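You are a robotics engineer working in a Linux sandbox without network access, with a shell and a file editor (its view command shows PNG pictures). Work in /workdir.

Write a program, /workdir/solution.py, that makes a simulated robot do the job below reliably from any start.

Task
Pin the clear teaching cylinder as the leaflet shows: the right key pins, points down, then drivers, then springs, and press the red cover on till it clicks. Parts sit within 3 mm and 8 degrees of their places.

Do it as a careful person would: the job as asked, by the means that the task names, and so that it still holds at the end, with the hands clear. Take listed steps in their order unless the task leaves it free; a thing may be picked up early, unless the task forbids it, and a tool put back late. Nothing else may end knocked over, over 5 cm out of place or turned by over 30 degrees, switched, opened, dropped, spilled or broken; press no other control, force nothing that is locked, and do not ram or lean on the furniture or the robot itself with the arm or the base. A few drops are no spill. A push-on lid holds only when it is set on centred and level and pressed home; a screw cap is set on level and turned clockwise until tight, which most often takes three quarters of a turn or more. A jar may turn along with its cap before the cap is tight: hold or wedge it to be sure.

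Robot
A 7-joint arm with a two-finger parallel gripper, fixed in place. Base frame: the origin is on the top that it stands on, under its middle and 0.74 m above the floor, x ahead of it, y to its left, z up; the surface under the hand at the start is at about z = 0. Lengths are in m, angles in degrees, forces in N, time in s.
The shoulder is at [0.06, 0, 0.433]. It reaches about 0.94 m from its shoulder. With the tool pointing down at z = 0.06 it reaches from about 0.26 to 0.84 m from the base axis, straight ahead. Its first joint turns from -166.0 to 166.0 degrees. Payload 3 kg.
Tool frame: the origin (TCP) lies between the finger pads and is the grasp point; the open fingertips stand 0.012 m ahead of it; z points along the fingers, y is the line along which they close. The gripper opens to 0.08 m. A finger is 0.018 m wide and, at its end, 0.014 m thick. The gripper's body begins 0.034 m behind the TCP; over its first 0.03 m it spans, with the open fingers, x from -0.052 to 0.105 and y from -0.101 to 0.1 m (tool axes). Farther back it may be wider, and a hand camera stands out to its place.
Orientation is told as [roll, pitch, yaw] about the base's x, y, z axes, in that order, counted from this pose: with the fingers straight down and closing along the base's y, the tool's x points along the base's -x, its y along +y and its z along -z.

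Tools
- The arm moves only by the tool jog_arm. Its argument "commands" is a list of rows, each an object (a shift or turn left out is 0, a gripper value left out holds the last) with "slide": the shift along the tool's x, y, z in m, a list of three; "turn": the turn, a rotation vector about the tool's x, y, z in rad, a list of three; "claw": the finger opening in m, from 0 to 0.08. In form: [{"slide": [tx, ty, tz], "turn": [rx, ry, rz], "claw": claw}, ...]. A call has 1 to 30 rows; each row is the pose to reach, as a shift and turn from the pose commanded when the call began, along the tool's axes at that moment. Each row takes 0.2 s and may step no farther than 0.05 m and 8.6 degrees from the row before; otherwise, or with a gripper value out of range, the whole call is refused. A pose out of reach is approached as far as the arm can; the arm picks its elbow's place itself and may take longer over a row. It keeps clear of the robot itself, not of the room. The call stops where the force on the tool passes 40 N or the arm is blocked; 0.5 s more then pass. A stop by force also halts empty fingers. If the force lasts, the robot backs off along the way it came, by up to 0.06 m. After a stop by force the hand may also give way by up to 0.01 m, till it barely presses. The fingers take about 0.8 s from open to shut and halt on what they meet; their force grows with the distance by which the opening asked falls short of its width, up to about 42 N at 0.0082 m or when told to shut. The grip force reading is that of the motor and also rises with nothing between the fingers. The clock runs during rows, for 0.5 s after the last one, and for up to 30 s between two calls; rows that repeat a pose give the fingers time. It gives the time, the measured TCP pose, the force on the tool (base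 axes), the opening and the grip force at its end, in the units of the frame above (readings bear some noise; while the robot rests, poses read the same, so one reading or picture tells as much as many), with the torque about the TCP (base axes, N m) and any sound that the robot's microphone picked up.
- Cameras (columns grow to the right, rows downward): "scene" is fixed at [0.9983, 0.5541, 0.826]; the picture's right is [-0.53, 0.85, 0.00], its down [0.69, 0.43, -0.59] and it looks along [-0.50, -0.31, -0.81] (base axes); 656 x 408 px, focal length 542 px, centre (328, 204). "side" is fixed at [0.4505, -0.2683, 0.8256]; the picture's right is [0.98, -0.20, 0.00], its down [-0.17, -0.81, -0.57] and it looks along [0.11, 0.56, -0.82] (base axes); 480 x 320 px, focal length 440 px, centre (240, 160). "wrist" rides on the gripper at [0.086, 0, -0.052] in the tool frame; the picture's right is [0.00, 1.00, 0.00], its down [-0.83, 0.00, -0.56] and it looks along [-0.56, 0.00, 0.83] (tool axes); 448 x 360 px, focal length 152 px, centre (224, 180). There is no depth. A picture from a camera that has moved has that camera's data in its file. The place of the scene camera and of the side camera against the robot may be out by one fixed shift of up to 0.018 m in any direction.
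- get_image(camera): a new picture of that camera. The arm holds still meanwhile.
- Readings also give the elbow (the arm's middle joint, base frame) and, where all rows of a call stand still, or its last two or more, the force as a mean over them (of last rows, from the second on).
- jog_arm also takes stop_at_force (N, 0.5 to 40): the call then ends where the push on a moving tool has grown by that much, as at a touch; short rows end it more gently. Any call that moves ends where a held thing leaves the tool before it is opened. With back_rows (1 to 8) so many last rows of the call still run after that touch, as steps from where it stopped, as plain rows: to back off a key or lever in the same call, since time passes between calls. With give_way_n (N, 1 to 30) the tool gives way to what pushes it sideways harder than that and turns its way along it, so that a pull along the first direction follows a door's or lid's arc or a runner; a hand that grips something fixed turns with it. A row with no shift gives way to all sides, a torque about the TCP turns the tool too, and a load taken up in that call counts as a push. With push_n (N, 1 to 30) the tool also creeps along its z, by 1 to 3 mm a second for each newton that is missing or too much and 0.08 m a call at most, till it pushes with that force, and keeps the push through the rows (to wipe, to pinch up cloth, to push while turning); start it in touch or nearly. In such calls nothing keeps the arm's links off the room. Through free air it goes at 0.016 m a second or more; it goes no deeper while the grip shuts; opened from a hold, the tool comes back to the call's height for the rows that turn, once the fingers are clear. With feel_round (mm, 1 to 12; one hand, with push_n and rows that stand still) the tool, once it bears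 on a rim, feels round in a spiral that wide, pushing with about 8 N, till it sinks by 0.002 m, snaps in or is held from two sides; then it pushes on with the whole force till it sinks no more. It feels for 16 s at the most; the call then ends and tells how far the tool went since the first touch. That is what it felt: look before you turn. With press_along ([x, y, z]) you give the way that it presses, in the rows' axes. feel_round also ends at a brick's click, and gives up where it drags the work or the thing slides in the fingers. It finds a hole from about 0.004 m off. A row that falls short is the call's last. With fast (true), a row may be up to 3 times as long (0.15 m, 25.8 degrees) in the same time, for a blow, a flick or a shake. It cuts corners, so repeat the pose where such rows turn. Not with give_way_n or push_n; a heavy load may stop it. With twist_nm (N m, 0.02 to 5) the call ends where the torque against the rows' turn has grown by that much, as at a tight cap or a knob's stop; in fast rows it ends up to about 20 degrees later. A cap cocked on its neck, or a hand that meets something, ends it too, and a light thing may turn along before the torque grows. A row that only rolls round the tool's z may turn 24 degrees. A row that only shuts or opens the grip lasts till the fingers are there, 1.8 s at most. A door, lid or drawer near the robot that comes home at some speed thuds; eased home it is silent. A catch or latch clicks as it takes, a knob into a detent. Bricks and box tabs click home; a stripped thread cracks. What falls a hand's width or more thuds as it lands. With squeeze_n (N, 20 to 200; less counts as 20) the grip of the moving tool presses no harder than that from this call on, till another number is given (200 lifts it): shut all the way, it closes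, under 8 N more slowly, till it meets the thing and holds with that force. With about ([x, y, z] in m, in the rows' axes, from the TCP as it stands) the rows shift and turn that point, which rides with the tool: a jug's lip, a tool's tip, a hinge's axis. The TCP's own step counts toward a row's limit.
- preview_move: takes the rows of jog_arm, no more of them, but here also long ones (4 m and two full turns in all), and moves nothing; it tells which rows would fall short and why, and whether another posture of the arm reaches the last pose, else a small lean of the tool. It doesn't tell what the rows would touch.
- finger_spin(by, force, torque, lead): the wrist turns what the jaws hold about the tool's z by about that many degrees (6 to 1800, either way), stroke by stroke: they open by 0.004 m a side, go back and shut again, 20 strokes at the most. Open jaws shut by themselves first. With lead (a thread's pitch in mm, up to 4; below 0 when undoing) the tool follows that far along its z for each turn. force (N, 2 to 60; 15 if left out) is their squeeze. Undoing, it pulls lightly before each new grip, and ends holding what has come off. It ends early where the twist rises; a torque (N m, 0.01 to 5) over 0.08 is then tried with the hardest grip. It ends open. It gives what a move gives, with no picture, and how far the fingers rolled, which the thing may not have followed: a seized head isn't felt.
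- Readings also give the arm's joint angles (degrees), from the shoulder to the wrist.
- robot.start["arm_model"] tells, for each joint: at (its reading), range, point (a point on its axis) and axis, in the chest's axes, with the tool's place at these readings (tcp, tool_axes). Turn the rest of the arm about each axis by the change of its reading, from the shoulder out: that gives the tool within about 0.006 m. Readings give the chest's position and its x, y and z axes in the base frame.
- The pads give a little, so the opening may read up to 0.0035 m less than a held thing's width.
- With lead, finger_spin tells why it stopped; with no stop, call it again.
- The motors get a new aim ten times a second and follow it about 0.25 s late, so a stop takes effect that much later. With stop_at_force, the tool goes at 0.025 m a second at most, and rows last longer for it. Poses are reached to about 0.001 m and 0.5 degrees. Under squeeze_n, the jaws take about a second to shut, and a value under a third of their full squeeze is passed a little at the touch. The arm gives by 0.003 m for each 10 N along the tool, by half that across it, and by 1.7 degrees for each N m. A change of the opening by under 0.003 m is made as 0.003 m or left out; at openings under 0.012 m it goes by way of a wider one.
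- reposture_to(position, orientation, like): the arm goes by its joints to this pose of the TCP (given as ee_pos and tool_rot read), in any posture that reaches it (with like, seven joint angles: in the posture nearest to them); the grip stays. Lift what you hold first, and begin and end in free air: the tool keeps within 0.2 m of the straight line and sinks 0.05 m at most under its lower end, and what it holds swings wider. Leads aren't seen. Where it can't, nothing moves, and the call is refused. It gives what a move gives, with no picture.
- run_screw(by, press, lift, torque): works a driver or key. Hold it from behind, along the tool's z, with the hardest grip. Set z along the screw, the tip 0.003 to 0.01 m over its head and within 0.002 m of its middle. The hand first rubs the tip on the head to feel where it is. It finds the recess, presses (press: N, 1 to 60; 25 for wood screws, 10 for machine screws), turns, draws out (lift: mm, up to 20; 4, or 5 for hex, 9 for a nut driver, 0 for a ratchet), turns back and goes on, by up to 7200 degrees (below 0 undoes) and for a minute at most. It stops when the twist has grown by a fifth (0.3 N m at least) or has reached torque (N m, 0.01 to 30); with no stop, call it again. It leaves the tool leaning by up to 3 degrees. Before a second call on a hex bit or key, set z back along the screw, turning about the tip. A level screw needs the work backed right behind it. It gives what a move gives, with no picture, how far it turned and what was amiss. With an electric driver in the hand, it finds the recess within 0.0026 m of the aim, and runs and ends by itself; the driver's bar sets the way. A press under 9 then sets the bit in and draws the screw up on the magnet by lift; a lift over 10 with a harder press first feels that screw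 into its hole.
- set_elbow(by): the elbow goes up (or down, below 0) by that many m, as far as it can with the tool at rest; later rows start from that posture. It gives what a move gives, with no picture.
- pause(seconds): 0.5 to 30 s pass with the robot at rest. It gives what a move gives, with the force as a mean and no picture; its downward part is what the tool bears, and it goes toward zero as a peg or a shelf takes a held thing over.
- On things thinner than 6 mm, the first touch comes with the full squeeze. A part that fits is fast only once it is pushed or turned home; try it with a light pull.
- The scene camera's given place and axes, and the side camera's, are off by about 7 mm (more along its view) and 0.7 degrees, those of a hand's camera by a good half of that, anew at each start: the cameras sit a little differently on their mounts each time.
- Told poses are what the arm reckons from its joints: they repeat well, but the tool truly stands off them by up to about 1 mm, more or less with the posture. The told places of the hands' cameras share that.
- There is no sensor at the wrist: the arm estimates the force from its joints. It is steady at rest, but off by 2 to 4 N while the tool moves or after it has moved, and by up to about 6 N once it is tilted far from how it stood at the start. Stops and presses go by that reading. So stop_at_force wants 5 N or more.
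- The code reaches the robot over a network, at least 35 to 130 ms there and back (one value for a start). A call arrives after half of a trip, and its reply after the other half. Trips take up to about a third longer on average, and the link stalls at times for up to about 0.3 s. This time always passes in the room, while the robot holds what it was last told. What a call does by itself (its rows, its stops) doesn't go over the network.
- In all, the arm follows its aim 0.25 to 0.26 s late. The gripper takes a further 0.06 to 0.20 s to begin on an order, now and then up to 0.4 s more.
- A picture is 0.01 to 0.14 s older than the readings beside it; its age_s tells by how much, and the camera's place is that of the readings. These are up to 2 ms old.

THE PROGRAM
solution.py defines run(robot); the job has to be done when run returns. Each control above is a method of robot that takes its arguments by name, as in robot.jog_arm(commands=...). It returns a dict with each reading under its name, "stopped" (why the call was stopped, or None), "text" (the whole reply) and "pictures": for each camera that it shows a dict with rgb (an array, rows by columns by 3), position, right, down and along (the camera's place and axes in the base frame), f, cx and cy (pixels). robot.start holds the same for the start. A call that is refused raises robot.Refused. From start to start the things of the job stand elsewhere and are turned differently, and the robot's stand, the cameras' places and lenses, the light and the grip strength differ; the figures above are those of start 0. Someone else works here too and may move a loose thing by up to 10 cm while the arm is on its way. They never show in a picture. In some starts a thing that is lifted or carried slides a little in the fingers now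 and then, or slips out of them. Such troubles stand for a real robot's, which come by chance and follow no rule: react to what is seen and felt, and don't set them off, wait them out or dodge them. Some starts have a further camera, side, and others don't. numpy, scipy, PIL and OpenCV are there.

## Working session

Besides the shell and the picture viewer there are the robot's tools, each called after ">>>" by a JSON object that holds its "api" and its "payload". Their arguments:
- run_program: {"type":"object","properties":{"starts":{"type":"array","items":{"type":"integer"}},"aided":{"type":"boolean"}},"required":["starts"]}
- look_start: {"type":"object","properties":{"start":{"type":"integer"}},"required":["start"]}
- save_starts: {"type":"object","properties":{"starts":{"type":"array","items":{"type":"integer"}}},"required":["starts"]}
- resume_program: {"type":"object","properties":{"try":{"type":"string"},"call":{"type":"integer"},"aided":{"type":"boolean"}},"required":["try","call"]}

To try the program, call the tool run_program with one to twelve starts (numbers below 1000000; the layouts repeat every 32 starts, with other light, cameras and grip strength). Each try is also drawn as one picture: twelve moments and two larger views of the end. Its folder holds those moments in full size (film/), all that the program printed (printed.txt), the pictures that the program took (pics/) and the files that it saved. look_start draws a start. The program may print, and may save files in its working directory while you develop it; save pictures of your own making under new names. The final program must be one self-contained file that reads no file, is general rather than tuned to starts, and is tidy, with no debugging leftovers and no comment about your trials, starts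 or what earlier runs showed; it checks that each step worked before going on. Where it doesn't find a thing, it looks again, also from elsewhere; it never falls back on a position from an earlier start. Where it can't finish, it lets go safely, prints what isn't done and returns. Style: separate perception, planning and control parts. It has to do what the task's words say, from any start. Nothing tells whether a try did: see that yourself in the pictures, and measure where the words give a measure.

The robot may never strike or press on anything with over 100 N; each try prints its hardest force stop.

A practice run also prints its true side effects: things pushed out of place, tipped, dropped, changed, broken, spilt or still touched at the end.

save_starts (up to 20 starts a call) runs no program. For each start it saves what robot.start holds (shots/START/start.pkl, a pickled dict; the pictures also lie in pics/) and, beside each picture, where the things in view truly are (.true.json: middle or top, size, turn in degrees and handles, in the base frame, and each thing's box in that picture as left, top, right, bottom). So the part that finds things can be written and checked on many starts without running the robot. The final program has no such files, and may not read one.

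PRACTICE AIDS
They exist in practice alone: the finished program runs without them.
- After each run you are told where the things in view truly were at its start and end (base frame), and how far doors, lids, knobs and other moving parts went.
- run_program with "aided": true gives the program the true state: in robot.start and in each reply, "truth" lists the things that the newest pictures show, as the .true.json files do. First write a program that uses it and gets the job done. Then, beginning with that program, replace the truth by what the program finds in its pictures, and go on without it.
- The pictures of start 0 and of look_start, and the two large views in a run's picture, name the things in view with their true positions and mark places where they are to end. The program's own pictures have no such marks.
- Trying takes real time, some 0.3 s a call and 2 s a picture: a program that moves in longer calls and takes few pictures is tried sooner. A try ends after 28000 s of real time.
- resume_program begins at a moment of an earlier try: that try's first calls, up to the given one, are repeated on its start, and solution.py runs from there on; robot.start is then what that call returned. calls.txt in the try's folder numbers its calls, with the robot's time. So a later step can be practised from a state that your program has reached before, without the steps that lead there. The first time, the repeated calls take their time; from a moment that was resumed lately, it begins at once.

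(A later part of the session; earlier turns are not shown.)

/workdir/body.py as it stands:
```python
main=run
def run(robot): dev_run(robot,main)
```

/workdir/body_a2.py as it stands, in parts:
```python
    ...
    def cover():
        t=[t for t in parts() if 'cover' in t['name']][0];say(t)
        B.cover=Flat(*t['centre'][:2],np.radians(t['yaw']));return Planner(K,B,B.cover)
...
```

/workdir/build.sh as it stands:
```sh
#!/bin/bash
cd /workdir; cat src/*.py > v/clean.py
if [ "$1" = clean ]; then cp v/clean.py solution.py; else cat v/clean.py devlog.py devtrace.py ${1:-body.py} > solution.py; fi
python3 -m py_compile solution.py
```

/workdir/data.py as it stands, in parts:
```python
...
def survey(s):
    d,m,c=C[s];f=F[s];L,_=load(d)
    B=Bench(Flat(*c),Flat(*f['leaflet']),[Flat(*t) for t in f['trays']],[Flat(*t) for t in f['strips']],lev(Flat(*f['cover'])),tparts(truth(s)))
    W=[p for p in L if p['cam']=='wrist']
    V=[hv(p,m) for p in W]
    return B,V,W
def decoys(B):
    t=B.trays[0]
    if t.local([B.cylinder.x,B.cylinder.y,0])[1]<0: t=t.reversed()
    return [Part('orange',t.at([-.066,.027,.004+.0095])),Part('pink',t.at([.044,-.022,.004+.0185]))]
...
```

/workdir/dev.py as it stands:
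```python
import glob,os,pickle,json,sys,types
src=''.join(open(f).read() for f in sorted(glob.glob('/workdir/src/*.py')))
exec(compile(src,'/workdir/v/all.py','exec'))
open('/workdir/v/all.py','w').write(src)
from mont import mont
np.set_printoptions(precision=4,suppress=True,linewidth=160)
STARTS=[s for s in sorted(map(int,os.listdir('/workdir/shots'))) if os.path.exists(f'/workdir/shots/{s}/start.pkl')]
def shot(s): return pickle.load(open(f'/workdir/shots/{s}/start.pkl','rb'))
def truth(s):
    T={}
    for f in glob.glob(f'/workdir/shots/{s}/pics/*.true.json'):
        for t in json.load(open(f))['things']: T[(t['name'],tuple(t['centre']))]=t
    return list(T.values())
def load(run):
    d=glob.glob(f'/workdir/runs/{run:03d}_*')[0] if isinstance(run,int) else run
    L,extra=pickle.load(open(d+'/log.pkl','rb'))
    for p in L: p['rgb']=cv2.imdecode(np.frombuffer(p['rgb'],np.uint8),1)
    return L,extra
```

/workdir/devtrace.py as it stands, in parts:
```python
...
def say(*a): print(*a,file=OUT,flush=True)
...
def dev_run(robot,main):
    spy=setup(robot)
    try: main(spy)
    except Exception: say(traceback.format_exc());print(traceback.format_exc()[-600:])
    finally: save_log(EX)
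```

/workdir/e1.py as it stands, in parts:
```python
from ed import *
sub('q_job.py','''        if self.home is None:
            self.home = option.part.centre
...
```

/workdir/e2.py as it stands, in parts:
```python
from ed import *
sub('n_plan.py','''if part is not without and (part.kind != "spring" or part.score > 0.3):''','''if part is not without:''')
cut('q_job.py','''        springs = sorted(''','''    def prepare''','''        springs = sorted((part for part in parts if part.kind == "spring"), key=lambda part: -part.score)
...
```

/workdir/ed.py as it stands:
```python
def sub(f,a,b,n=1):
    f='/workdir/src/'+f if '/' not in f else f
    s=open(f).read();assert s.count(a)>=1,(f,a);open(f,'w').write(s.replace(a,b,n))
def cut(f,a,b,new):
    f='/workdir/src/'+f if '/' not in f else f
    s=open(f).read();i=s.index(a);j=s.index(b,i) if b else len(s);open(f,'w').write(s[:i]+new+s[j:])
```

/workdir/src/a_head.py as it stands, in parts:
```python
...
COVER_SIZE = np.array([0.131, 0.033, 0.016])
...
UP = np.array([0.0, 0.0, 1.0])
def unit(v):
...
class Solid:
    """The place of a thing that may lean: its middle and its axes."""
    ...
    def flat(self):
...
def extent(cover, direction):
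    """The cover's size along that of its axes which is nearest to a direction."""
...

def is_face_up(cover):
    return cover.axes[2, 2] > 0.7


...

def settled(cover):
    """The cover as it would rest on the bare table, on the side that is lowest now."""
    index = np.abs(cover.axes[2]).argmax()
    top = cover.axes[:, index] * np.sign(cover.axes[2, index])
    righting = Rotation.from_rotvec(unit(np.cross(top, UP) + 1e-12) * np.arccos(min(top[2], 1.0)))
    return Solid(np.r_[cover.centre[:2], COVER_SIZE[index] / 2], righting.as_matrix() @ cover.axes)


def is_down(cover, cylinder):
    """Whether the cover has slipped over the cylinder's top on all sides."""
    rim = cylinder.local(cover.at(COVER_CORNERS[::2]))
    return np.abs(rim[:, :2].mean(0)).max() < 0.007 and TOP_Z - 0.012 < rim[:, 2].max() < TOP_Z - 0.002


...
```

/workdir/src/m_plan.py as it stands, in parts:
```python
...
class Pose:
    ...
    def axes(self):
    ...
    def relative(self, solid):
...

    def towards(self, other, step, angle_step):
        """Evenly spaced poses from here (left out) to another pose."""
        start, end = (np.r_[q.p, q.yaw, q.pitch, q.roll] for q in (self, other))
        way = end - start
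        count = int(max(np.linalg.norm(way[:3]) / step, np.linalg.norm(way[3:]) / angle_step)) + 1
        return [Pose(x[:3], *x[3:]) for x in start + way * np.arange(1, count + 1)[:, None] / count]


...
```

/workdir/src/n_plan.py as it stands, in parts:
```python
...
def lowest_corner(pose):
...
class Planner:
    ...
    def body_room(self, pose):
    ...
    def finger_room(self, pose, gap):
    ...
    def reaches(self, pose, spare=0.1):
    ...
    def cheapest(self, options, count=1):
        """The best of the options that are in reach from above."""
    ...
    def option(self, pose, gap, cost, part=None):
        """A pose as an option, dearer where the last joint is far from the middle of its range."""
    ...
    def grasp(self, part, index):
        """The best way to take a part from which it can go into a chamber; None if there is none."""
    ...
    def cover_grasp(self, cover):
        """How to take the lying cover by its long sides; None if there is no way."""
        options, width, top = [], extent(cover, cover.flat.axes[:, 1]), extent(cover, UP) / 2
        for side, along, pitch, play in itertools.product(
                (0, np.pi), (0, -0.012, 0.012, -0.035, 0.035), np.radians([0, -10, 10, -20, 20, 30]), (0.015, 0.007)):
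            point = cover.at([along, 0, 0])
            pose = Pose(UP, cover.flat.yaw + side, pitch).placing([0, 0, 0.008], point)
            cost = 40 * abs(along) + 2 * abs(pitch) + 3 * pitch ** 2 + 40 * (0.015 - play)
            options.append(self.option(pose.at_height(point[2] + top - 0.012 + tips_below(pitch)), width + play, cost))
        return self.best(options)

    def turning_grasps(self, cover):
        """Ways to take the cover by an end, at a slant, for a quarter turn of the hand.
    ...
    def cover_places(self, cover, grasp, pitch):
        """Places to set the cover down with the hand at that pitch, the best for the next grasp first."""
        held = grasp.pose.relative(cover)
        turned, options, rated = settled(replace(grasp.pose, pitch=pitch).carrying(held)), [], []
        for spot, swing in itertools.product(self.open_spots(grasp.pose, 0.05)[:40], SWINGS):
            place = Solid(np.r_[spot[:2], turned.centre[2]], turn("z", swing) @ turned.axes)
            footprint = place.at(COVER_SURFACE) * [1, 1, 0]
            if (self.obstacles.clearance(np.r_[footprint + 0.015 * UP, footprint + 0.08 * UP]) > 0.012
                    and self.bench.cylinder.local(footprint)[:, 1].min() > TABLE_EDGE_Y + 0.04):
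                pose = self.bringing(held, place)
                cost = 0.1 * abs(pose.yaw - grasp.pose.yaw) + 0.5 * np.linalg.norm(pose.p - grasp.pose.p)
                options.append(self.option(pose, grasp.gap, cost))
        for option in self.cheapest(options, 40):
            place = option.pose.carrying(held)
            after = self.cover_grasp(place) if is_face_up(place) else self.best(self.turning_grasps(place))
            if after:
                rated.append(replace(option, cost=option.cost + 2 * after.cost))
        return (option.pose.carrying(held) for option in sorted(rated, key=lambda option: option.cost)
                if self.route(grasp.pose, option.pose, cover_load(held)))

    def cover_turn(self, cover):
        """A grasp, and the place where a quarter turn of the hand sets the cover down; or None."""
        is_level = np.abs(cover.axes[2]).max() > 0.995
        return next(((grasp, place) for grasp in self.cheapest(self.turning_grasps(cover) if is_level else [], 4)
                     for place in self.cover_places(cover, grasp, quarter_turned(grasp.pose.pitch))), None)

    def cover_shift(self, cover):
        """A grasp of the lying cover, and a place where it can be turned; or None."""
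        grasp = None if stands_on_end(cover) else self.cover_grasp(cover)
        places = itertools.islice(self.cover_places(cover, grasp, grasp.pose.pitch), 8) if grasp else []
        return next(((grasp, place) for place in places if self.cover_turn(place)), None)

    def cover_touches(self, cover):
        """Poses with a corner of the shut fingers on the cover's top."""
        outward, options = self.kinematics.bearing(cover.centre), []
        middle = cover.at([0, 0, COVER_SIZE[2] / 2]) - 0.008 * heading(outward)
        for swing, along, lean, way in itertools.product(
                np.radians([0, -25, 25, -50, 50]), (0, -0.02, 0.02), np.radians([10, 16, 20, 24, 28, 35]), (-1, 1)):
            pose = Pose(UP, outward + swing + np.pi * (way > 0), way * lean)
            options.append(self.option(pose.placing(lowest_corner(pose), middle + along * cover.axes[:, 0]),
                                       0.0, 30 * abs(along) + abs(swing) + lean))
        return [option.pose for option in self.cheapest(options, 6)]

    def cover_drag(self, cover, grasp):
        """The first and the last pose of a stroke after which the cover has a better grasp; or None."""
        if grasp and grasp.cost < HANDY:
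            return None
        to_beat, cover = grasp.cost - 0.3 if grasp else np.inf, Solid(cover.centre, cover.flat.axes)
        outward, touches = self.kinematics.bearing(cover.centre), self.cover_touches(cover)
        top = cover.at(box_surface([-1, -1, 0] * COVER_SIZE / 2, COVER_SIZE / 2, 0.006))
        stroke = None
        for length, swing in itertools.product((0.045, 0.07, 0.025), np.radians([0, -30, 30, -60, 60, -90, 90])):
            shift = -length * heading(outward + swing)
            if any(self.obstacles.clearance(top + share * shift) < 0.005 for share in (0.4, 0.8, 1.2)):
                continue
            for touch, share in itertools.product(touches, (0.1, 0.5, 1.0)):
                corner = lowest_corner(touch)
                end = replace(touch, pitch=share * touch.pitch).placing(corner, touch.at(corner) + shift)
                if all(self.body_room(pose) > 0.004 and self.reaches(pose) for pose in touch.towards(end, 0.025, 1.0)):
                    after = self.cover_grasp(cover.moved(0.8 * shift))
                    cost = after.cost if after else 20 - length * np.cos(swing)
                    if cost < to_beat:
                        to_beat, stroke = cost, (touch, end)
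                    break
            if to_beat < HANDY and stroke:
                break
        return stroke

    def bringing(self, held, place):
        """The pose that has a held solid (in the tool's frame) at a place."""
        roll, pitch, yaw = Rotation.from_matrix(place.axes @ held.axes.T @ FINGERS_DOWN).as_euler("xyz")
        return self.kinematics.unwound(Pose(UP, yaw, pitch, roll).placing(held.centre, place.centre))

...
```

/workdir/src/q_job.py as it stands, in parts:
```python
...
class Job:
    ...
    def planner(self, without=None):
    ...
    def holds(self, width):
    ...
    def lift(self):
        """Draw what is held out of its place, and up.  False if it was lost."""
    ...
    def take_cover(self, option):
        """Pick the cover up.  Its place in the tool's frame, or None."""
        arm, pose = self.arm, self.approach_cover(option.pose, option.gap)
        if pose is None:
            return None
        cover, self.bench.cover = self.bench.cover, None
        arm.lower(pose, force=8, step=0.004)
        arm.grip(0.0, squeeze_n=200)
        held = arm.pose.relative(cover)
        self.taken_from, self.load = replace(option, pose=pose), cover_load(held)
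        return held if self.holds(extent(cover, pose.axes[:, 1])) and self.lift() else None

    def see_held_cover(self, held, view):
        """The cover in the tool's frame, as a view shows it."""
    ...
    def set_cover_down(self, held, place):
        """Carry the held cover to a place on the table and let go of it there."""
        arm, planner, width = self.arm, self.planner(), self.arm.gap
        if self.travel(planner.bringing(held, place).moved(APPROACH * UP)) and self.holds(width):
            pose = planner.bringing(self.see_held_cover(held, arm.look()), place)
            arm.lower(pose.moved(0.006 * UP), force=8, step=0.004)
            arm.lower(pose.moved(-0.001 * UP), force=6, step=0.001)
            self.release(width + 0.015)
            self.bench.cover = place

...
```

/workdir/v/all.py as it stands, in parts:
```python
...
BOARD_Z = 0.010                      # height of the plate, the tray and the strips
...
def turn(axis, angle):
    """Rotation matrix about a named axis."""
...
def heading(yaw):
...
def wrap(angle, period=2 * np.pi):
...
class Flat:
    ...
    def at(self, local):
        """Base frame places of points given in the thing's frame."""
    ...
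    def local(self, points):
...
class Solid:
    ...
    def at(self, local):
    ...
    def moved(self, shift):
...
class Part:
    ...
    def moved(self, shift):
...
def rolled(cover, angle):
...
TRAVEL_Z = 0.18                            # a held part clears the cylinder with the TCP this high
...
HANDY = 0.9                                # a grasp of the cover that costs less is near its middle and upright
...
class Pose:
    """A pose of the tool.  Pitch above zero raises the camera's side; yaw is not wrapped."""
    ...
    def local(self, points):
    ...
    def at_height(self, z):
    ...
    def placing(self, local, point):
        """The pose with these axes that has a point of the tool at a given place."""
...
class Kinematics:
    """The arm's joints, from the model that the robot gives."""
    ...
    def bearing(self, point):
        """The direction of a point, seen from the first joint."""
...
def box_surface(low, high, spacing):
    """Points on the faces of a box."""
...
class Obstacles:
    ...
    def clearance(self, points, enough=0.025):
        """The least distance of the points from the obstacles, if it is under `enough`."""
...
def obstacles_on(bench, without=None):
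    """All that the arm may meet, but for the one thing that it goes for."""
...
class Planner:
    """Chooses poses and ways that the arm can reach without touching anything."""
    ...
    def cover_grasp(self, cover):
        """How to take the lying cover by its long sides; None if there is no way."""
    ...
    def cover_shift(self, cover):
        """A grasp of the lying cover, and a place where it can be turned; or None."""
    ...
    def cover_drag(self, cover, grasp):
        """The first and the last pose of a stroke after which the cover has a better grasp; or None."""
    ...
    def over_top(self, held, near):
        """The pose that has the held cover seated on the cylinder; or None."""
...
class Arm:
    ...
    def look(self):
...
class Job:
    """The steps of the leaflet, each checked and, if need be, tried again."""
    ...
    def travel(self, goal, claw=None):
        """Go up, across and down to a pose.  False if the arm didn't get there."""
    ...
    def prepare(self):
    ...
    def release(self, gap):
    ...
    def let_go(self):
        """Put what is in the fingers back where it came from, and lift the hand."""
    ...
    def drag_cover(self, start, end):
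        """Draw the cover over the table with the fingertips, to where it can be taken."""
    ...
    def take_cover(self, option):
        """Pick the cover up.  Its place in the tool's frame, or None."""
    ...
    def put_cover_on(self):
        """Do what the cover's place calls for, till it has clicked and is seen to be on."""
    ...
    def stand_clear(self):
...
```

```bash
cd /workdir && python3 - <<'E'
from ed import *
sub('a_head.py','''def is_face_up(cover):
    return cover.axes[2, 2] > 0.7
''','''def is_level(cover):
    return np.abs(cover.axes[2]).max() > 0.995


def is_face_up(cover):
    return cover.axes[2, 2] > 0.94
''')
cut('a_head.py','def settled(cover):','def is_down','''def squared(cover, normal):
    """The cover, turned the short way till one of its sides faces in a direction."""
    index = np.abs(normal @ cover.axes).argmax()
    side = cover.axes[:, index] * np.sign(normal @ cover.axes[:, index])
    righting = Rotation.from_rotvec(unit(np.cross(side, normal) + 1e-12) * np.arccos(min(side @ normal, 1.0)))
    return Solid(cover.centre, righting.as_matrix() @ cover.axes)


def settled(cover):
    """The cover as it would rest on the bare table, on the side that is lowest now."""
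    return Solid(np.r_[cover.centre[:2], extent(cover, UP) / 2], squared(cover, UP).axes)


''')
sub('m_plan.py','''    def towards(self''','''    def clamping(self, cover):
        """The cover in the tool's frame, once the fingers have turned it square with their pads."""
        return self.relative(squared(cover, self.axes[:, 1]))

    def towards(self''')
sub('n_plan.py','extent(cover, cover.flat.axes[:, 1]), extent','np.abs(cover.flat.axes[:, 1] @ cover.axes) @ COVER_SIZE, extent')
sub('n_plan.py','held = grasp.pose.relative(cover)','held = grasp.pose.clamping(cover)')
sub('n_plan.py','''        is_level = np.abs(cover.axes[2]).max() > 0.995
        return next(((grasp, place) for grasp in self.cheapest(self.turning_grasps(cover) if is_level else [], 4)
''','''        grasps = self.cheapest(self.turning_grasps(cover), 4) if is_level(cover) else []
        return next(((grasp, place) for grasp in grasps
''')
sub('n_plan.py','''and a place where it can be turned; or None."""''','''and a level place where it can be turned, if it needs that; or None."""''')
sub('n_plan.py','for place in places if self.cover_turn(place))','for place in places if is_face_up(place) or self.cover_turn(place))')
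sub('q_job.py','''        held = arm.pose.relative(cover)
''','''        held = arm.pose.clamping(cover)
''')
sub('q_job.py','''        return held if self.holds(extent(cover, pose.axes[:, 1])) and self.lift() else None
''','''        is_held = self.holds(extent(cover, pose.axes[:, 1])) if is_level(cover) else arm.gap > 0.012
        return held if is_held and self.lift() else None
''')
sub('q_job.py','''            pose = planner.bringing(self.see_held_cover(held, arm.look()), place)
''','''            pose = planner.bringing(self.see_held_cover(held, arm.look()), place)
            if abs(pose.roll) > 0.1:  # it is held by two edges, and will drop flat
                pose = planner.bringing(held, place)
''')
E
grep -h -B3 -A8 "left the tool" runs/0{2[2-9],3}*/out.txt | grep -A12 "take_cover" | grep "left the tool\|find_cover\|take_cover" | cut -c1-220 | head -n 60; grep -l "seat_cover" runs/*/out.txt | wc -l
```

```text
  take_cover #484-490 opt[None P(691.0 473.1 17.4|22 -10 0) g48] -> None
 find_cover #492-513 -> None S(691.9 473.0 8.0|0.0 0.0 23.9) true [0.692, 0.473, 0.008] yaw -156.0 tilt 0 z [0.0, 0.016]
   move #116-117 P(475.5 312.4 180.0|135 -0 0) -> False P(532.7 175.8 179.8|75 -0 0) [0.8, -1.6, -0.8] the held thing left the tool
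  take_cover #387-393 opt[None P(658.8 501.6 17.6|20 -10 0) g48] -> None
 find_cover #395-413 -> None S(655.9 504.6 7.4|-0.1 0.1 173.2) true [0.656, 0.504, 0.008] yaw -7.0 tilt 180 z [0.0, 0.016]
    move #418-419 P(654.9 504.2 32.9|-7 -10 0) P(654.9 504.2 180.0|-7 -10 0) -> False P(655.2 503.8 179.4|-7 -10 0) [0.0, 1.0, -0.9] the held thing left the tool
  take_cover #413-419 opt[None P(654.5 504.8 16.7|-7 -10 0) g48] -> None
 find_cover #424-443 -> None S(652.5 484.8 8.4|-0.1 0.1 172.7) true [0.653, 0.484, 0.008] yaw -7.0 tilt 180 z [0.0, 0.016]
   move #165-166 P(349.7 -327.7 40.0|-23 0 0) P(349.7 -327.7 180.0|-23 0 0) -> False P(349.6 -327.8 98.6|-23 -0 0) [-0.5, -3.3, -0.6] the held thing left the tool
  take_cover #453-459 opt[None P(159.1 765.5 16.0|149 0 0) g48] -> S(0.2 0.0 7.7|-179.8 -0.5 179.9)
    move #459-460 P(221.6 514.0 180.0|91 -0 -0) -> False P(207.4 571.8 179.7|104 -1 -0) [0.7, 1.0, 0.5] the held thing left the tool
 find_cover #463-496 -> None S(192.0 603.8 8.0|0.0 0.0 0.0) true [0.192, 0.604, 0.016] yaw 179.0 tilt 147 z [0.0, 0.031]
53
```

```bash
cd /workdir && for f in runs/0{1[5-9],2,3}*/out.txt; do n=$(grep -c "take_cover" $f); [ $n -gt 0 ] && echo "$f takes $n $(grep -A30 -m1 approach_cover $f | grep -c 'left the tool') slips_all $(grep -c 'left the tool' $f)"; done | awk '{print $1,$3,$4,$6}' | sed 's/runs.//;s/.out.txt//' | column -c 200
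```

```text
bash: column: command not found
```

```bash
cd /workdir && for f in runs/0{1[5-9],2,3}*/out.txt; do n=$(grep -c "take_cover" $f); [ $n -gt 0 ] && echo "$f takes $n $(grep -A30 -m1 approach_cover $f | grep -c 'left the tool') slips_all $(grep -c 'left the tool' $f)"; done | awk '{printf "%s:%s,%s,%s  ", $1,$3,$4,$6}' | sed 's/runs.//g;s/.out.txt//g;s/_start/_/g'
cat > t99.py <<'E'
from data import *
import time
rng=np.random.default_rng(int(sys.argv[1]))
def f(c):
    k=np.abs(c.axes[2]).argmax();l=B.cylinder.local(c.centre)
    return '%s%s(%.3f %.3f %.3f y%.0f)'%(['end','side','up' if c.axes[2,2]>0 else 'down'][k],'' if is_level(c) else '~',l[0],l[1],l[2],np.degrees(wrap(c.flat.yaw-B.cylinder.yaw,np.pi)))
def floor(B,P):
    z=np.zeros(len(P))
    for pl,sz in B.boards: z[(np.abs(pl.local(P)[:,:2])<sz/2).all(1)]=BOARD_Z
    return z
S=box_surface(-COVER_SIZE/2,COVER_SIZE/2,.004)
def rest(B,c):
    best=None
    for r in np.radians(np.arange(-36,37,3)):
        for p in np.radians(np.arange(-9,10,1)):
            s=Solid(c.centre*[1,1,0],turn('z',c.flat.yaw)@turn('xy',[r,p])@turn('z',-c.flat.yaw)@c.axes);P=s.at(S)
            z=(floor(B,P)-P[:,2]).max()
            if best is None or z<best[0]: best=z,s.moved(z*UP)
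    return best[1]
def fall(B,c0):
    aside=B.cylinder.at([0,-.055,0]);u=rng.uniform(.3,1.15);u=min(u,1)
    yaw=c0.flat.yaw+u*wrap(B.cylinder.yaw-c0.flat.yaw,np.pi)+rng.normal(0,.25)
    xy=(c0.centre+u*(aside-c0.centre))[:2]+rng.normal(0,.02,2)
    return rest(B,rolled(Solid(np.r_[xy,0],turn('z',yaw)),rng.choice([0,np.pi,np.pi/2],p=[.5,.35,.15])))
if __name__=='__main__':
  for s in [s for s in C if s in F and s in STARTS][int(sys.argv[1])%2::2]:
    B,_,_=survey(s);B.parts=decoys(B);K=Kinematics(shot(s));c0=B.cover
    for n in range(3):
        B.cover=None
        while True:
            c=fall(B,c0)
            if obstacles_on(B).clearance(c.at(S))>-.001: break
        B.cover=c;o=[f(c)];t=time.time()
        for i in range(7):
            P=Planner(K,B,B.cover)
            if is_face_up(B.cover):
                g=P.cover_grasp(B.cover)
                if g: o.append('cost %.2f'%g.cost);break
                r=None
            else: r=P.cover_turn(B.cover) or P.cover_shift(B.cover)
            if r is None:
                d=P.cover_drag(B.cover,None)
                if d is None: o.append('STUCK');break
                B.cover=rest(B,B.cover.moved((d[1].p-d[0].p)*[.8,.8,0]));o+=['drag',f(B.cover)];continue
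            B.cover=r[1];o.append(f(r[1]))
        else: o.append('LOOP')
        print(s,*o,'%.0fs'%(time.time()-t),flush=True)
E
./build.sh body.py; (OMP_NUM_THREADS=1 timeout 550 python3 t99.py 0 > v/a0.txt 2>&1 & OMP_NUM_THREADS=1 timeout 550 python3 t99.py 1 > v/a1.txt 2>&1; wait); echo; cat v/a0.txt v/a1.txt | cut -c1-200
```

```text
015_1:1,0,0  015_13:1,0,0  015_17:6,0,0  017_2:1,0,0  017_20:2,0,0  017_3:1,0,1  017_5:3,0,1  017_7:1,0,0  017_9:1,0,0  019_10:3,1,1  019_12:1,0,0  019_13:1,0,0  019_14:2,0,0  019_15:2,1,1  019_8:3,0,0  024_1:1,0,0  024_11:2,0,0  024_12:1,0,0  024_4:2,1,3  025_32:1,0,0  025_48:2,0,0  025_50:1,0,0  025_51:10,2,3  025_52:1,0,0  025_53:3,0,0  025_70:1,0,0  027_51:4,0,0  028_14:6,0,0  028_17:8,0,0  028_20:2,0,0  028_8:9,0,0  032_17:8,0,0  032_20:5,0,0  032_8:13,0,0  036_33:1,0,1  036_35:1,0,0  036_41:1,0,0  036_47:1,0,1  036_49:1,0,0  036_51:1,0,0  036_75:1,0,0  036_77:1,0,0  037_34:13,1,3  037_37:2,0,0  037_39:1,0,0  037_42:1,0,0  037_44:1,0,1  037_46:1,0,0  037_81:1,0,1  037_82:1,0,0  
1 down(0.057 -0.053 0.018 y-5) end(-0.270 0.030 0.065 y82) up(-0.270 0.000 0.008 y85) cost 0.04 17s
1 side(0.019 -0.069 0.026 y19) STUCK 0s
1 down~(-0.045 -0.059 0.016 y0) STUCK 0s
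13 up~(0.169 -0.040 0.017 y1) cost 0.16 0s
13 down(0.205 -0.031 0.014 y31) down(0.210 -0.090 0.008 y76) end(0.180 -0.180 0.066 y78) up(0.210 -0.120 0.008 y76) cost 0.02 24s
13 down(0.044 -0.050 0.018 y-1) end(-0.300 -0.180 0.066 y90) up(0.240 -0.090 0.008 y44) cost 0.00 12s
15 up(0.162 -0.037 0.018 y27) cost 0.00 0s
15 up(0.063 -0.055 0.018 y16) cost 3.96 0s
15 down(0.021 -0.052 0.018 y4) STUCK 0s
17 up(0.056 -0.087 0.018 y-10) cost 1.98 0s
17 down(0.092 -0.084 0.018 y21) down(0.270 0.030 0.008 y-24) end(0.240 0.000 0.066 y-69) up(0.240 0.060 0.008 y-24) cost 0.07 15s
17 down(0.054 -0.080 0.018 y11) drag down(0.107 -0.083 0.018 y11) down(0.270 -0.180 0.008 y11) end(0.240 -0.180 0.066 y-79) up(0.270 -0.180 0.008 y11) cost 0.03 16s
21 up(0.128 -0.012 0.018 y50) cost 1.84 0s
21 down(0.036 -0.050 0.018 y0) end(-0.300 -0.030 0.066 y-44) up(-0.270 -0.120 0.008 y-90) cost 0.05 18s
21 up(0.139 -0.009 0.018 y58) cost 1.85 0s
4 down(0.016 -0.069 0.018 y13) STUCK 0s
4 side~(0.014 -0.061 0.021 y6) STUCK 0s
4 up~(0.200 -0.030 0.015 y-17) cost 0.01 0s
10 up(0.046 -0.096 0.018 y-8) cost 2.56 0s
10 up(0.090 -0.081 0.018 y-33) cost 0.70 0s
10 up(0.001 -0.051 0.018 y3) STUCK 0s
14 up(0.062 -0.084 0.018 y25) STUCK 0s
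14 side(0.048 -0.063 0.017 y1) end(0.240 -0.030 0.066 y-55) up(0.240 -0.060 0.008 y-89) cost 0.03 18s
14 side(0.018 -0.052 0.027 y4) STUCK 0s
16 up~(0.168 -0.056 0.018 y-62) cost 0.04 0s
16 side(0.127 -0.038 0.026 y-41) side(0.210 -0.030 0.017 y-86) end(0.240 0.000 0.066 y-41) up(0.240 -0.000 0.008 y-86) cost 0.03 16s
16 side(0.141 -0.058 0.027 y-37) side(0.210 -0.060 0.017 y-82) end(0.240 -0.000 0.066 y-37) up(0.240 -0.000 0.008 y-82) cost 0.04 13s
20 up~(0.200 -0.118 0.015 y53) cost 0.80 0s
20 up(0.027 -0.064 0.018 y20) STUCK 0s
20 down(0.102 -0.089 0.018 y-9) end(0.240 -0.150 0.066 y85) up(0.270 -0.180 0.008 y-9) cost 0.04 14s
38 up(0.092 -0.038 0.018 y35) cost 3.28 0s
38 up(0.144 0.022 0.018 y42) cost 1.29 0s
38 up(0.023 -0.081 0.018 y36) STUCK 0s
8 down~(0.186 0.002 0.016 y-48) down(0.240 0.000 0.008 y87) end(-0.300 -0.000 0.066 y45) up(-0.300 -0.000 0.008 y-48) cost 0.76 31s
8 up(-0.023 -0.062 0.018 y12) STUCK 0s
8 down(0.109 0.003 0.018 y-50) end(-0.300 -0.000 0.066 y-55) up(0.270 0.060 0.008 y-5) cost 0.45 23s
```

```bash
cd /workdir && python3 - <<'E'
from ed import *
cut('n_plan.py','    def cover_touches','    def bringing','''    def cover_touches(self, cover):
        """Poses with a corner of the shut fingers on the cover's top."""
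        outward, options = self.kinematics.bearing(cover.centre), []
        middle = cover.at([0, 0, COVER_SIZE[2] / 2]) - 0.008 * heading(outward)
        for swing, along, lean, way in itertools.product(
                np.radians(np.arange(-175, 176, 25)), (0, -0.02, 0.02), np.radians([10, 16, 20, 24, 28, 35]), (-1, 1)):
            pose = Pose(UP, outward + swing + np.pi * (way > 0), way * lean)
            options.append(self.option(pose.placing(lowest_corner(pose), middle + along * cover.axes[:, 0]),
                                       0.0, 30 * abs(along) + abs(swing) + lean))
        return [option.pose for option in self.cheapest(options, 6)]

    def stroke(self, touches, shift):
        """The first and the last pose of a free stroke from one of the touches, ending most upright; or None."""
        for touch, share in itertools.product(touches, (0.1, 0.5, 1.0)):
            corner = lowest_corner(touch)
            end = replace(touch, pitch=share * touch.pitch).placing(corner, touch.at(corner) + shift)
            if all(self.body_room(pose) > 0.004 and self.finger_room(pose, 0.0) > 0.002 and self.reaches(pose)
                   for pose in touch.towards(end, 0.025, 1.0)):
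                return touch, end
        return None

    def cover_drag(self, cover, grasp):
        """A stroke after which the cover has a better grasp, or at least lies nearer; or None."""
        if grasp and grasp.cost < HANDY:
            return None
        to_beat, cover = grasp.cost - 0.3 if grasp else 20.0, Solid(cover.centre, cover.flat.axes)
        outward, touches = self.kinematics.bearing(cover.centre), self.cover_touches(cover)
        top = cover.at(box_surface([-1, -1, 0] * COVER_SIZE / 2, COVER_SIZE / 2, 0.006))
        ways = np.r_[outward + np.pi + np.radians([0, -30, 30, -60, 60, -90, 90]),
                     self.bench.cylinder.yaw - np.radians([0, 15, 30, 60, 90, 120, 150, 165, 180])]
        best = None
        for length, way in itertools.product((0.045, 0.07, 0.025, 0.10, 0.13), ways):
            shift = length * heading(way)
            if all(self.obstacles.clearance(top + share * shift) > 0.004 for share in (0.3, 0.6, 0.9, 1.2)):
                stroke = self.stroke(touches, shift)
                after = stroke and self.cover_grasp(cover.moved(0.8 * shift))
                cost = after.cost + 2 * length if after else 20 + shift @ heading(outward)
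                if stroke and cost < to_beat:
                    to_beat, best = cost, stroke
            if to_beat < HANDY and best:
                break
        return best

''')
E
./build.sh body.py; (OMP_NUM_THREADS=1 timeout 570 python3 t99.py 0 > v/a0.txt 2>&1 & OMP_NUM_THREADS=1 timeout 570 python3 t99.py 1 > v/a1.txt 2>&1; wait); echo; cat v/a0.txt v/a1.txt | grep "drag\|STUCK\|LOOP\|rror" | cut -c1-260
```

```text
1 side(0.019 -0.069 0.026 y19) drag side(0.123 -0.069 0.026 y19) side(-0.300 -0.000 0.016 y-26) end(0.240 -0.000 0.065 y19) up(-0.300 -0.030 0.008 y64) cost 0.04 25s
1 down~(-0.045 -0.059 0.016 y0) drag down(-0.143 -0.082 0.018 y0) down(-0.300 -0.120 0.008 y45) end(-0.300 -0.150 0.065 y0) up(-0.300 -0.120 0.008 y45) cost 0.04 22s
15 down(0.021 -0.052 0.018 y4) STUCK 0s
17 down(0.054 -0.080 0.018 y11) drag down(0.124 -0.043 0.018 y11) down(0.240 -0.120 0.008 y56) end(0.240 -0.180 0.066 y-79) up(0.270 -0.180 0.008 y11) cost 0.03 16s
4 down(0.016 -0.069 0.018 y13) drag down(0.120 -0.069 0.018 y13) down(-0.270 -0.150 0.008 y-32) end(-0.210 -0.150 0.066 y13) up(-0.270 -0.120 0.008 y58) cost 0.03 27s
4 side~(0.014 -0.061 0.021 y6) drag up~(0.118 -0.061 0.021 y8) cost 0.44 3s
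10 up(0.001 -0.051 0.018 y3) STUCK 0s
14 up(0.062 -0.084 0.018 y25) drag up(-0.013 -0.153 0.018 y25) cost 0.26 3s
14 side(0.018 -0.052 0.027 y4) STUCK 0s
20 up(0.027 -0.064 0.018 y20) drag up(0.128 -0.091 0.018 y20) cost 0.97 4s
38 up(0.023 -0.081 0.018 y36) drag up(-0.039 -0.127 0.018 y36) cost 0.79 2s
8 up(-0.023 -0.062 0.018 y12) drag up(0.078 -0.084 0.018 y12) cost 2.63 1s
```

```bash
cd /workdir && cat > t100.py <<'E'
import sys;sys.argv=['x','0']
import t99
from t99 import *
for s,x,y,yw in ((15,.021,-.052,4),(10,.001,-.051,3),(14,0,-.050,0),(1,-.02,-.049,0)):
    B,_,_=survey(s);B.parts=decoys(B);K=Kinematics(shot(s));t99.B=B
    c=B.cover=Solid(B.cylinder.at([x,y,.018]),turn('z',B.cylinder.yaw+np.radians(yw)))
    P=Planner(K,B,c);T=P.cover_touches(c)
    print(s,[(round(np.degrees(wrap(t.yaw-B.cylinder.yaw))),round(np.degrees(t.pitch)),round(1e3*P.body_room(t),1),round(1e3*P.finger_room(t,0),1)) for t in T])
    top=c.at(box_surface([-1,-1,0]*COVER_SIZE/2,COVER_SIZE/2,.006))
    print(P.obstacles.clearance(top),[B.cylinder.local(p.centre).round(3) for p in B.parts])
    for w in [0,15,30,60,90,120,150,165,180]:
        sh=.1*heading(B.cylinder.yaw-np.radians(w));print(' ',w,[round(1e3*P.obstacles.clearance(top+k*sh),1) for k in (.3,.6,.9,1.2)],P.stroke(T,sh) is not None)
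E
python3 t100.py
```

```text
15 []
0.0012307369723186135 [array([-0.079, -0.108,  0.014]), array([ 0.031, -0.157,  0.022])]
  0 [np.float64(2.9), np.float64(4.7), np.float64(6.4), np.float64(8.0)] False
  15 [np.float64(8.0), np.float64(8.0), np.float64(8.0), np.float64(8.0)] False
  30 [np.float64(8.0), np.float64(8.0), np.float64(8.0), np.float64(8.0)] False
  60 [np.float64(8.0), np.float64(8.0), np.float64(1.4), np.float64(-4.1)] False
  90 [np.float64(8.0), np.float64(8.0), np.float64(-4.2), np.float64(-4.4)] False
  120 [np.float64(8.0), np.float64(-2.6), np.float64(1.9), np.float64(-2.4)] False
  150 [np.float64(8.0), np.float64(-0.3), np.float64(-5.0), np.float64(-4.4)] False
  165 [np.float64(6.6), np.float64(8.0), np.float64(8.0), np.float64(3.2)] False
  180 [np.float64(0.2), np.float64(0.2), np.float64(0.2), np.float64(0.2)] False
10 []
0.00027944269246443776 [array([-0.066, -0.102,  0.014]), array([ 0.04 , -0.159,  0.022])]
  0 [np.float64(1.5), np.float64(2.8), np.float64(4.1), np.float64(5.4)] False
  15 [np.float64(8.0), np.float64(8.0), np.float64(8.0), np.float64(8.0)] False
  30 [np.float64(8.0), np.float64(8.0), np.float64(8.0), np.float64(8.0)] False
  60 [np.float64(8.0), np.float64(8.0), np.float64(6.4), np.float64(-3.3)] False
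  90 [np.float64(-4.2), np.float64(-5.0), np.float64(-2.7), np.float64(-4.7)] False
  120 [np.float64(-1.1), np.float64(-4.0), np.float64(4.7), np.float64(8.0)] False
  150 [np.float64(8.0), np.float64(-2.8), np.float64(-5.0), np.float64(-4.9)] False
  165 [np.float64(6.7), np.float64(8.0), np.float64(5.4), np.float64(-0.9)] False
  180 [np.float64(0.3), np.float64(0.3), np.float64(0.3), np.float64(0.3)] False
14 []
0.002209828924663107 [array([-0.056, -0.102,  0.013]), array([ 0.055, -0.147,  0.022])]
  0 [np.float64(2.2), np.float64(2.2), np.float64(2.2), np.float64(2.2)] False
  15 [np.float64(8.0), np.float64(8.0), np.float64(8.0), np.float64(8.0)] False
  30 [np.float64(8.0), np.float64(8.0), np.float64(8.0), np.float64(8.0)] False
  60 [np.float64(3.9), np.float64(8.0), np.float64(-4.2), np.float64(-4.9)] False
  90 [np.float64(-1.1), np.float64(-3.2), np.float64(-4.8), np.float64(-0.0)] False
  120 [np.float64(2.3), np.float64(-4.5), np.float64(2.7), np.float64(8.0)] False
  150 [np.float64(8.0), np.float64(-1.5), np.float64(-4.5), np.float64(-4.3)] False
  165 [np.float64(8.0), np.float64(8.0), np.float64(5.0), np.float64(-2.8)] False
  180 [np.float64(2.2), np.float64(2.2), np.float64(2.2), np.float64(2.2)] False
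1 []
0.0014011138460315181 [array([-0.079, -0.109,  0.013]), array([ 0.031, -0.159,  0.022])]
  0 [np.float64(1.4), np.float64(1.4), np.float64(1.4), np.float64(1.4)] False
  15 [np.float64(7.9), np.float64(8.0), np.float64(8.0), np.float64(8.0)] False
  30 [np.float64(8.0), np.float64(8.0), np.float64(8.0), np.float64(8.0)] False
  60 [np.float64(8.0), np.float64(8.0), np.float64(8.0), np.float64(-4.1)] False
  90 [np.float64(6.9), np.float64(-5.0), np.float64(-3.0), np.float64(-4.3)] False
  120 [np.float64(8.0), np.float64(-4.3), np.float64(-4.7), np.float64(8.0)] False
  150 [np.float64(8.0), np.float64(6.9), np.float64(-5.0), np.float64(-4.3)] False
  165 [np.float64(7.9), np.float64(8.0), np.float64(8.0), np.float64(6.1)] False
  180 [np.float64(1.4), np.float64(1.4), np.float64(1.4), np.float64(7.6)] False
```

```bash
cd /workdir && python3 - <<'E'
from ed import *
cut('n_plan.py','    def cover_touches','    def stroke','''    def cover_touches(self, cover):
        """Poses with a corner of the shut fingers on the cover's top."""
        outward, options = self.kinematics.bearing(cover.centre), []
        for swing, lean, way, along, across in itertools.product(
                np.radians(np.arange(-175, 176, 25)), np.radians([10, 16, 20, 24, 28, 35]), (-1, 1),
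                (0, -0.008, 0.008, -0.024, 0.024), (0, -0.009, 0.009)):
            pose = Pose(UP, outward + swing + np.pi * (way > 0), way * lean)
            pose = pose.placing(lowest_corner(pose), cover.at([along, across, COVER_SIZE[2] / 2]))
            options.append(self.option(pose, 0.0, 30 * abs(along) + 15 * abs(across) + abs(swing) + lean))
        return [option.pose for option in self.cheapest(options, 10)]

''')
E
./build.sh body.py; time python3 t100.py | grep -v "^  [69]\|^  1[25]0" | cut -c1-300; cat t39.py
```

```text
15 [(71, -35, np.float64(8.7), np.float64(6.1)), (96, -20, np.float64(7.2), np.float64(7.3)), (121, -35, np.float64(15.5), np.float64(2.8)), (96, -20, np.float64(7.8), np.float64(7.8)), (71, -35, np.float64(8.7), np.float64(7.2)), (71, -35, np.float64(5.9), np.float64(5.6)), (71, -28, np.float64(7.7
0.0012307369723186135 [array([-0.079, -0.108,  0.014]), array([ 0.031, -0.157,  0.022])]
  0 [np.float64(2.9), np.float64(4.7), np.float64(6.4), np.float64(8.0)] True
  15 [np.float64(8.0), np.float64(8.0), np.float64(8.0), np.float64(8.0)] True
  30 [np.float64(8.0), np.float64(8.0), np.float64(8.0), np.float64(8.0)] True
  165 [np.float64(6.6), np.float64(8.0), np.float64(8.0), np.float64(3.2)] True
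  180 [np.float64(0.2), np.float64(0.2), np.float64(0.2), np.float64(0.2)] True
10 [(85, -28, np.float64(17.2), np.float64(6.7)), (85, -28, np.float64(17.6), np.float64(7.1)), (85, -28, np.float64(16.7), np.float64(6.3)), (85, -24, np.float64(11.8), np.float64(6.6)), (85, -24, np.float64(12.2), np.float64(7.0)), (85, -24, np.float64(11.3), np.float64(6.2)), (85, -28, np.float64
0.00027944269246443776 [array([-0.066, -0.102,  0.014]), array([ 0.04 , -0.159,  0.022])]
  0 [np.float64(1.5), np.float64(2.8), np.float64(4.1), np.float64(5.4)] True
  15 [np.float64(8.0), np.float64(8.0), np.float64(8.0), np.float64(8.0)] True
  30 [np.float64(8.0), np.float64(8.0), np.float64(8.0), np.float64(8.0)] True
  165 [np.float64(6.7), np.float64(8.0), np.float64(5.4), np.float64(-0.9)] True
  180 [np.float64(0.3), np.float64(0.3), np.float64(0.3), np.float64(0.3)] True
14 [(85, -28, np.float64(16.3), np.float64(5.8)), (85, -28, np.float64(16.3), np.float64(5.8)), (85, -28, np.float64(16.3), np.float64(5.8)), (85, -24, np.float64(10.8), np.float64(5.7)), (85, -28, np.float64(16.3), np.float64(5.8)), (85, -28, np.float64(16.3), np.float64(5.8)), (85, -24, np.float64
0.002209828924663107 [array([-0.056, -0.102,  0.013]), array([ 0.055, -0.147,  0.022])]
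  0 [np.float64(2.2), np.float64(2.2), np.float64(2.2), np.float64(2.2)] True
  15 [np.float64(8.0), np.float64(8.0), np.float64(8.0), np.float64(8.0)] True
  30 [np.float64(8.0), np.float64(8.0), np.float64(8.0), np.float64(8.0)] True
  165 [np.float64(8.0), np.float64(8.0), np.float64(5.0), np.float64(-2.8)] True
  180 [np.float64(2.2), np.float64(2.2), np.float64(2.2), np.float64(2.2)] True
1 [(96, -28, np.float64(14.8), np.float64(4.5)), (71, -28, np.float64(11.4), np.float64(2.5)), (96, -28, np.float64(14.2), np.float64(4.5)), (71, -28, np.float64(9.2), np.float64(2.5)), (71, -28, np.float64(12.6), np.float64(2.5)), (71, -35, np.float64(8.7), np.float64(2.9)), (96, -24, np.float64(9.
0.0014011138460315181 [array([-0.079, -0.109,  0.013]), array([ 0.031, -0.159,  0.022])]
  0 [np.float64(1.4), np.float64(1.4), np.float64(1.4), np.float64(1.4)] False
  15 [np.float64(7.9), np.float64(8.0), np.float64(8.0), np.float64(8.0)] True
  30 [np.float64(8.0), np.float64(8.0), np.float64(8.0), np.float64(8.0)] True
  165 [np.float64(7.9), np.float64(8.0), np.float64(8.0), np.float64(6.1)] True
  180 [np.float64(1.4), np.float64(1.4), np.float64(1.4), np.float64(7.6)] True
from data import *
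import time
for s in C:
    B,V,W=survey(s);K=Kinematics(shot(s));B.parts=decoys(B);P=Planner(K,B,B.cover);t0=time.time();g=P.cover_grasp(B.cover);d=P.cover_drag(B.cover,g)
    print(s,'%.1f'%(time.time()-t0),g and (np.degrees(g.pose.pitch).round(),(B.cover.flat.local(g.pose.p)[0]*1e3).round(),round(g.cost,1)),d and (np.degrees([d[0].pitch,d[1].pitch,d[0].yaw-K.bearing(d[0].p)]).round(),B.cover.flat.local(d[0].at(lowest_corner(d[0]))).round(3),(d[1].p-d[0].p).round(3)))
real	0m6.651s
user	0m6.680s
sys	0m0.097s
```

```bash
cd /workdir && cat > body_u.py <<'E'
def main(robot):
    robot.start['pictures']['scene']=robot.get_image(camera='scene')['pictures']['scene']
    job=Job(robot);job.steps=[]
    job.prepare()
    if DROP:
        for i in range(4):
            c=job.bench.cover;P=job.planner(c);g=P.cover_grasp(c);d=P.cover_drag(c,g)
            if d and i<2: job.drag_cover(*d);job.let_go();continue
            h=job.take_cover(g)
            if h: break
            job.let_go()
        seat=job.planner().over_top(h,job.arm.pose)
        p=seat.moved(job.bench.cylinder.axes@DROP[:3]).at_height(TRAVEL_Z);p.yaw+=np.radians(DROP[3])
        job.travel(p);job.release(.06);job.bench.cover=None;say('NOW')
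    job.put_cover_on();job.stand_clear();print('done')
def run(robot): dev_run(robot,main)
DROP=None
E
./build.sh body_u.py; grep -m1 "approach_cover" runs/03[67]*/out.txt | cut -c1-70; (OMP_NUM_THREADS=1 timeout 500 python3 t39.py 2>&1 | grep -v " None$" | cut -c1-200)
```

```text
runs/036_start33/out.txt:   approach_cover #364-368 P(844.7 -268.0 30.
runs/036_start35/out.txt:   approach_cover #315-320 P(707.6 441.0 29.0
runs/036_start41/out.txt:   approach_cover #316-321 P(847.6 -235.3 30.
runs/036_start47/out.txt:   approach_cover #487-492 P(776.1 -198.9 16.
runs/036_start49/out.txt:   approach_cover #507-510 P(45.1 407.4 16.0|
runs/036_start51/out.txt:   approach_cover #321-326 P(659.3 501.6 17.0
runs/036_start75/out.txt:   approach_cover #323-328 P(190.1 781.5 29.3
runs/036_start77/out.txt:   approach_cover #334-339 P(152.5 809.1 30.0
runs/037_start34/out.txt:   approach_cover #453-456 P(159.1 765.5 16.0
runs/037_start37/out.txt:   approach_cover #376-381 P(669.8 543.5 29.9
runs/037_start39/out.txt:   approach_cover #461-464 P(634.6 522.5 15.8
runs/037_start42/out.txt:   approach_cover #323-329 P(693.6 354.4 16.7
runs/037_start44/out.txt:   approach_cover #362-367 P(615.8 525.3 16.3
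runs/037_start46/out.txt:   approach_cover #320-323 P(707.5 369.0 15.4
runs/037_start81/out.txt:   approach_cover #443-447 P(44.5 406.0 16.0|
runs/037_start82/out.txt:   approach_cover #429-434 P(723.0 388.1 16.8
1 0.9 (np.float64(-20.0), np.float64(3.0), np.float64(1.1)) (array([-24., -12.,   0.]), array([0.   , 0.   , 0.016]), array([-0.027,  0.033, -0.001]))
13 0.4 (np.float64(-10.0), np.float64(-13.0), np.float64(0.9)) (array([-16.,  -2.,   0.]), array([0.   , 0.   , 0.016]), array([-0.005, -0.041, -0.002]))
21 24.1 None (array([-24., -12.,   0.]), array([0.   , 0.   , 0.016]), array([-0.02 , -0.037, -0.001]))
4 1.7 None (array([-16.,  -8.,   1.]), array([-0.   , -0.009,  0.016]), array([ 0.009, -0.043, -0.001]))
```

>>> {"api": "resume_program", "payload": {"try": "037_start34", "call": 463, "aided": true}}

```text
start 34: the program ran to its end; ended at 1447 s after 341 calls; force stops 0; side effects: none; picture: runs/038_start34/film.png
truly, at the start (base frame, m): green key pin middle [0.273, 0.566, 0.018], turned 90.0 degrees; brass driver pin middle [0.319, 0.278, 0.015], turned 86.0 degrees; pin spring middle [0.275, 0.663, 0.016], turned 85.0 degrees; red key pin middle [0.273, 0.478, 0.015], turned 90.0 degrees; brass driver pin middle [0.277, 0.282, 0.015], turned 86.0 degrees; pin spring middle [0.273, 0.615, 0.012], turned 157.0 degrees; purple key pin middle [0.37, 0.559, 0.017], turned -106.0 degrees; brass driver pin middle [0.235, 0.285, 0.015], turned 86.0 degrees; pin spring middle [0.192, 0.67, 0.016], turned 85.0 degrees; yellow key pin middle [0.273, 0.522, 0.017], turned 90.0 degrees; brass driver pin middle [0.193, 0.288, 0.015], turned 86.0 degrees; pin spring middle [0.15, 0.673, 0.016], turned 85.0 degrees; blue key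 pin middle [0.308, 0.377, 0.016], turned 43.0 degrees; brass driver pin middle [0.045, 0.327, 0.011], turned 170.0 degrees; pin spring middle [0.065, 0.481, 0.012], turned 120.0 degrees; red spring cover middle [0.159, 0.764, 0.008], turned 149.0 degrees
truly, at the end (base frame, m): green key pin middle [0.167, 0.47, 0.067], turned 97.0 degrees; brass driver pin middle [0.166, 0.554, 0.092], turned 12.0 degrees; pin spring middle [0.167, 0.491, 0.115], turned 167.0 degrees; red key pin middle [0.166, 0.491, 0.07], turned 111.0 degrees; brass driver pin middle [0.166, 0.533, 0.092], turned -161.0 degrees; pin spring middle [0.166, 0.554, 0.115], turned -25.0 degrees; purple key pin middle [0.166, 0.513, 0.064], turned -7.0 degrees; brass driver pin middle [0.166, 0.512, 0.092], turned 174.0 degrees; pin spring middle [0.166, 0.512, 0.115], turned 144.0 degrees; yellow key pin middle [0.166, 0.533, 0.069], turned 91.0 degrees; brass driver pin middle [0.166, 0.491, 0.092], turned 168.0 degrees; pin spring middle [0.166, 0.47, 0.115], turned 137.0 degrees; blue key pin middle [0.165, 0.554, 0.066], turned 142.0 degrees; brass driver pin middle [0.167, 0.47, 0.092], turned 115.0 degrees; pin spring middle [0.166, 0.533, 0.115], turned 106.0 degrees; red spring cover middle [0.166, 0.512, 0.128], turned -90.0 degrees
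solution.py:2218: UserWarning: Gimbal lock detected. Setting third angle to zero since it is not possible to uniquely determine all angles.
  self.set_cover_down(held, place)
done
```

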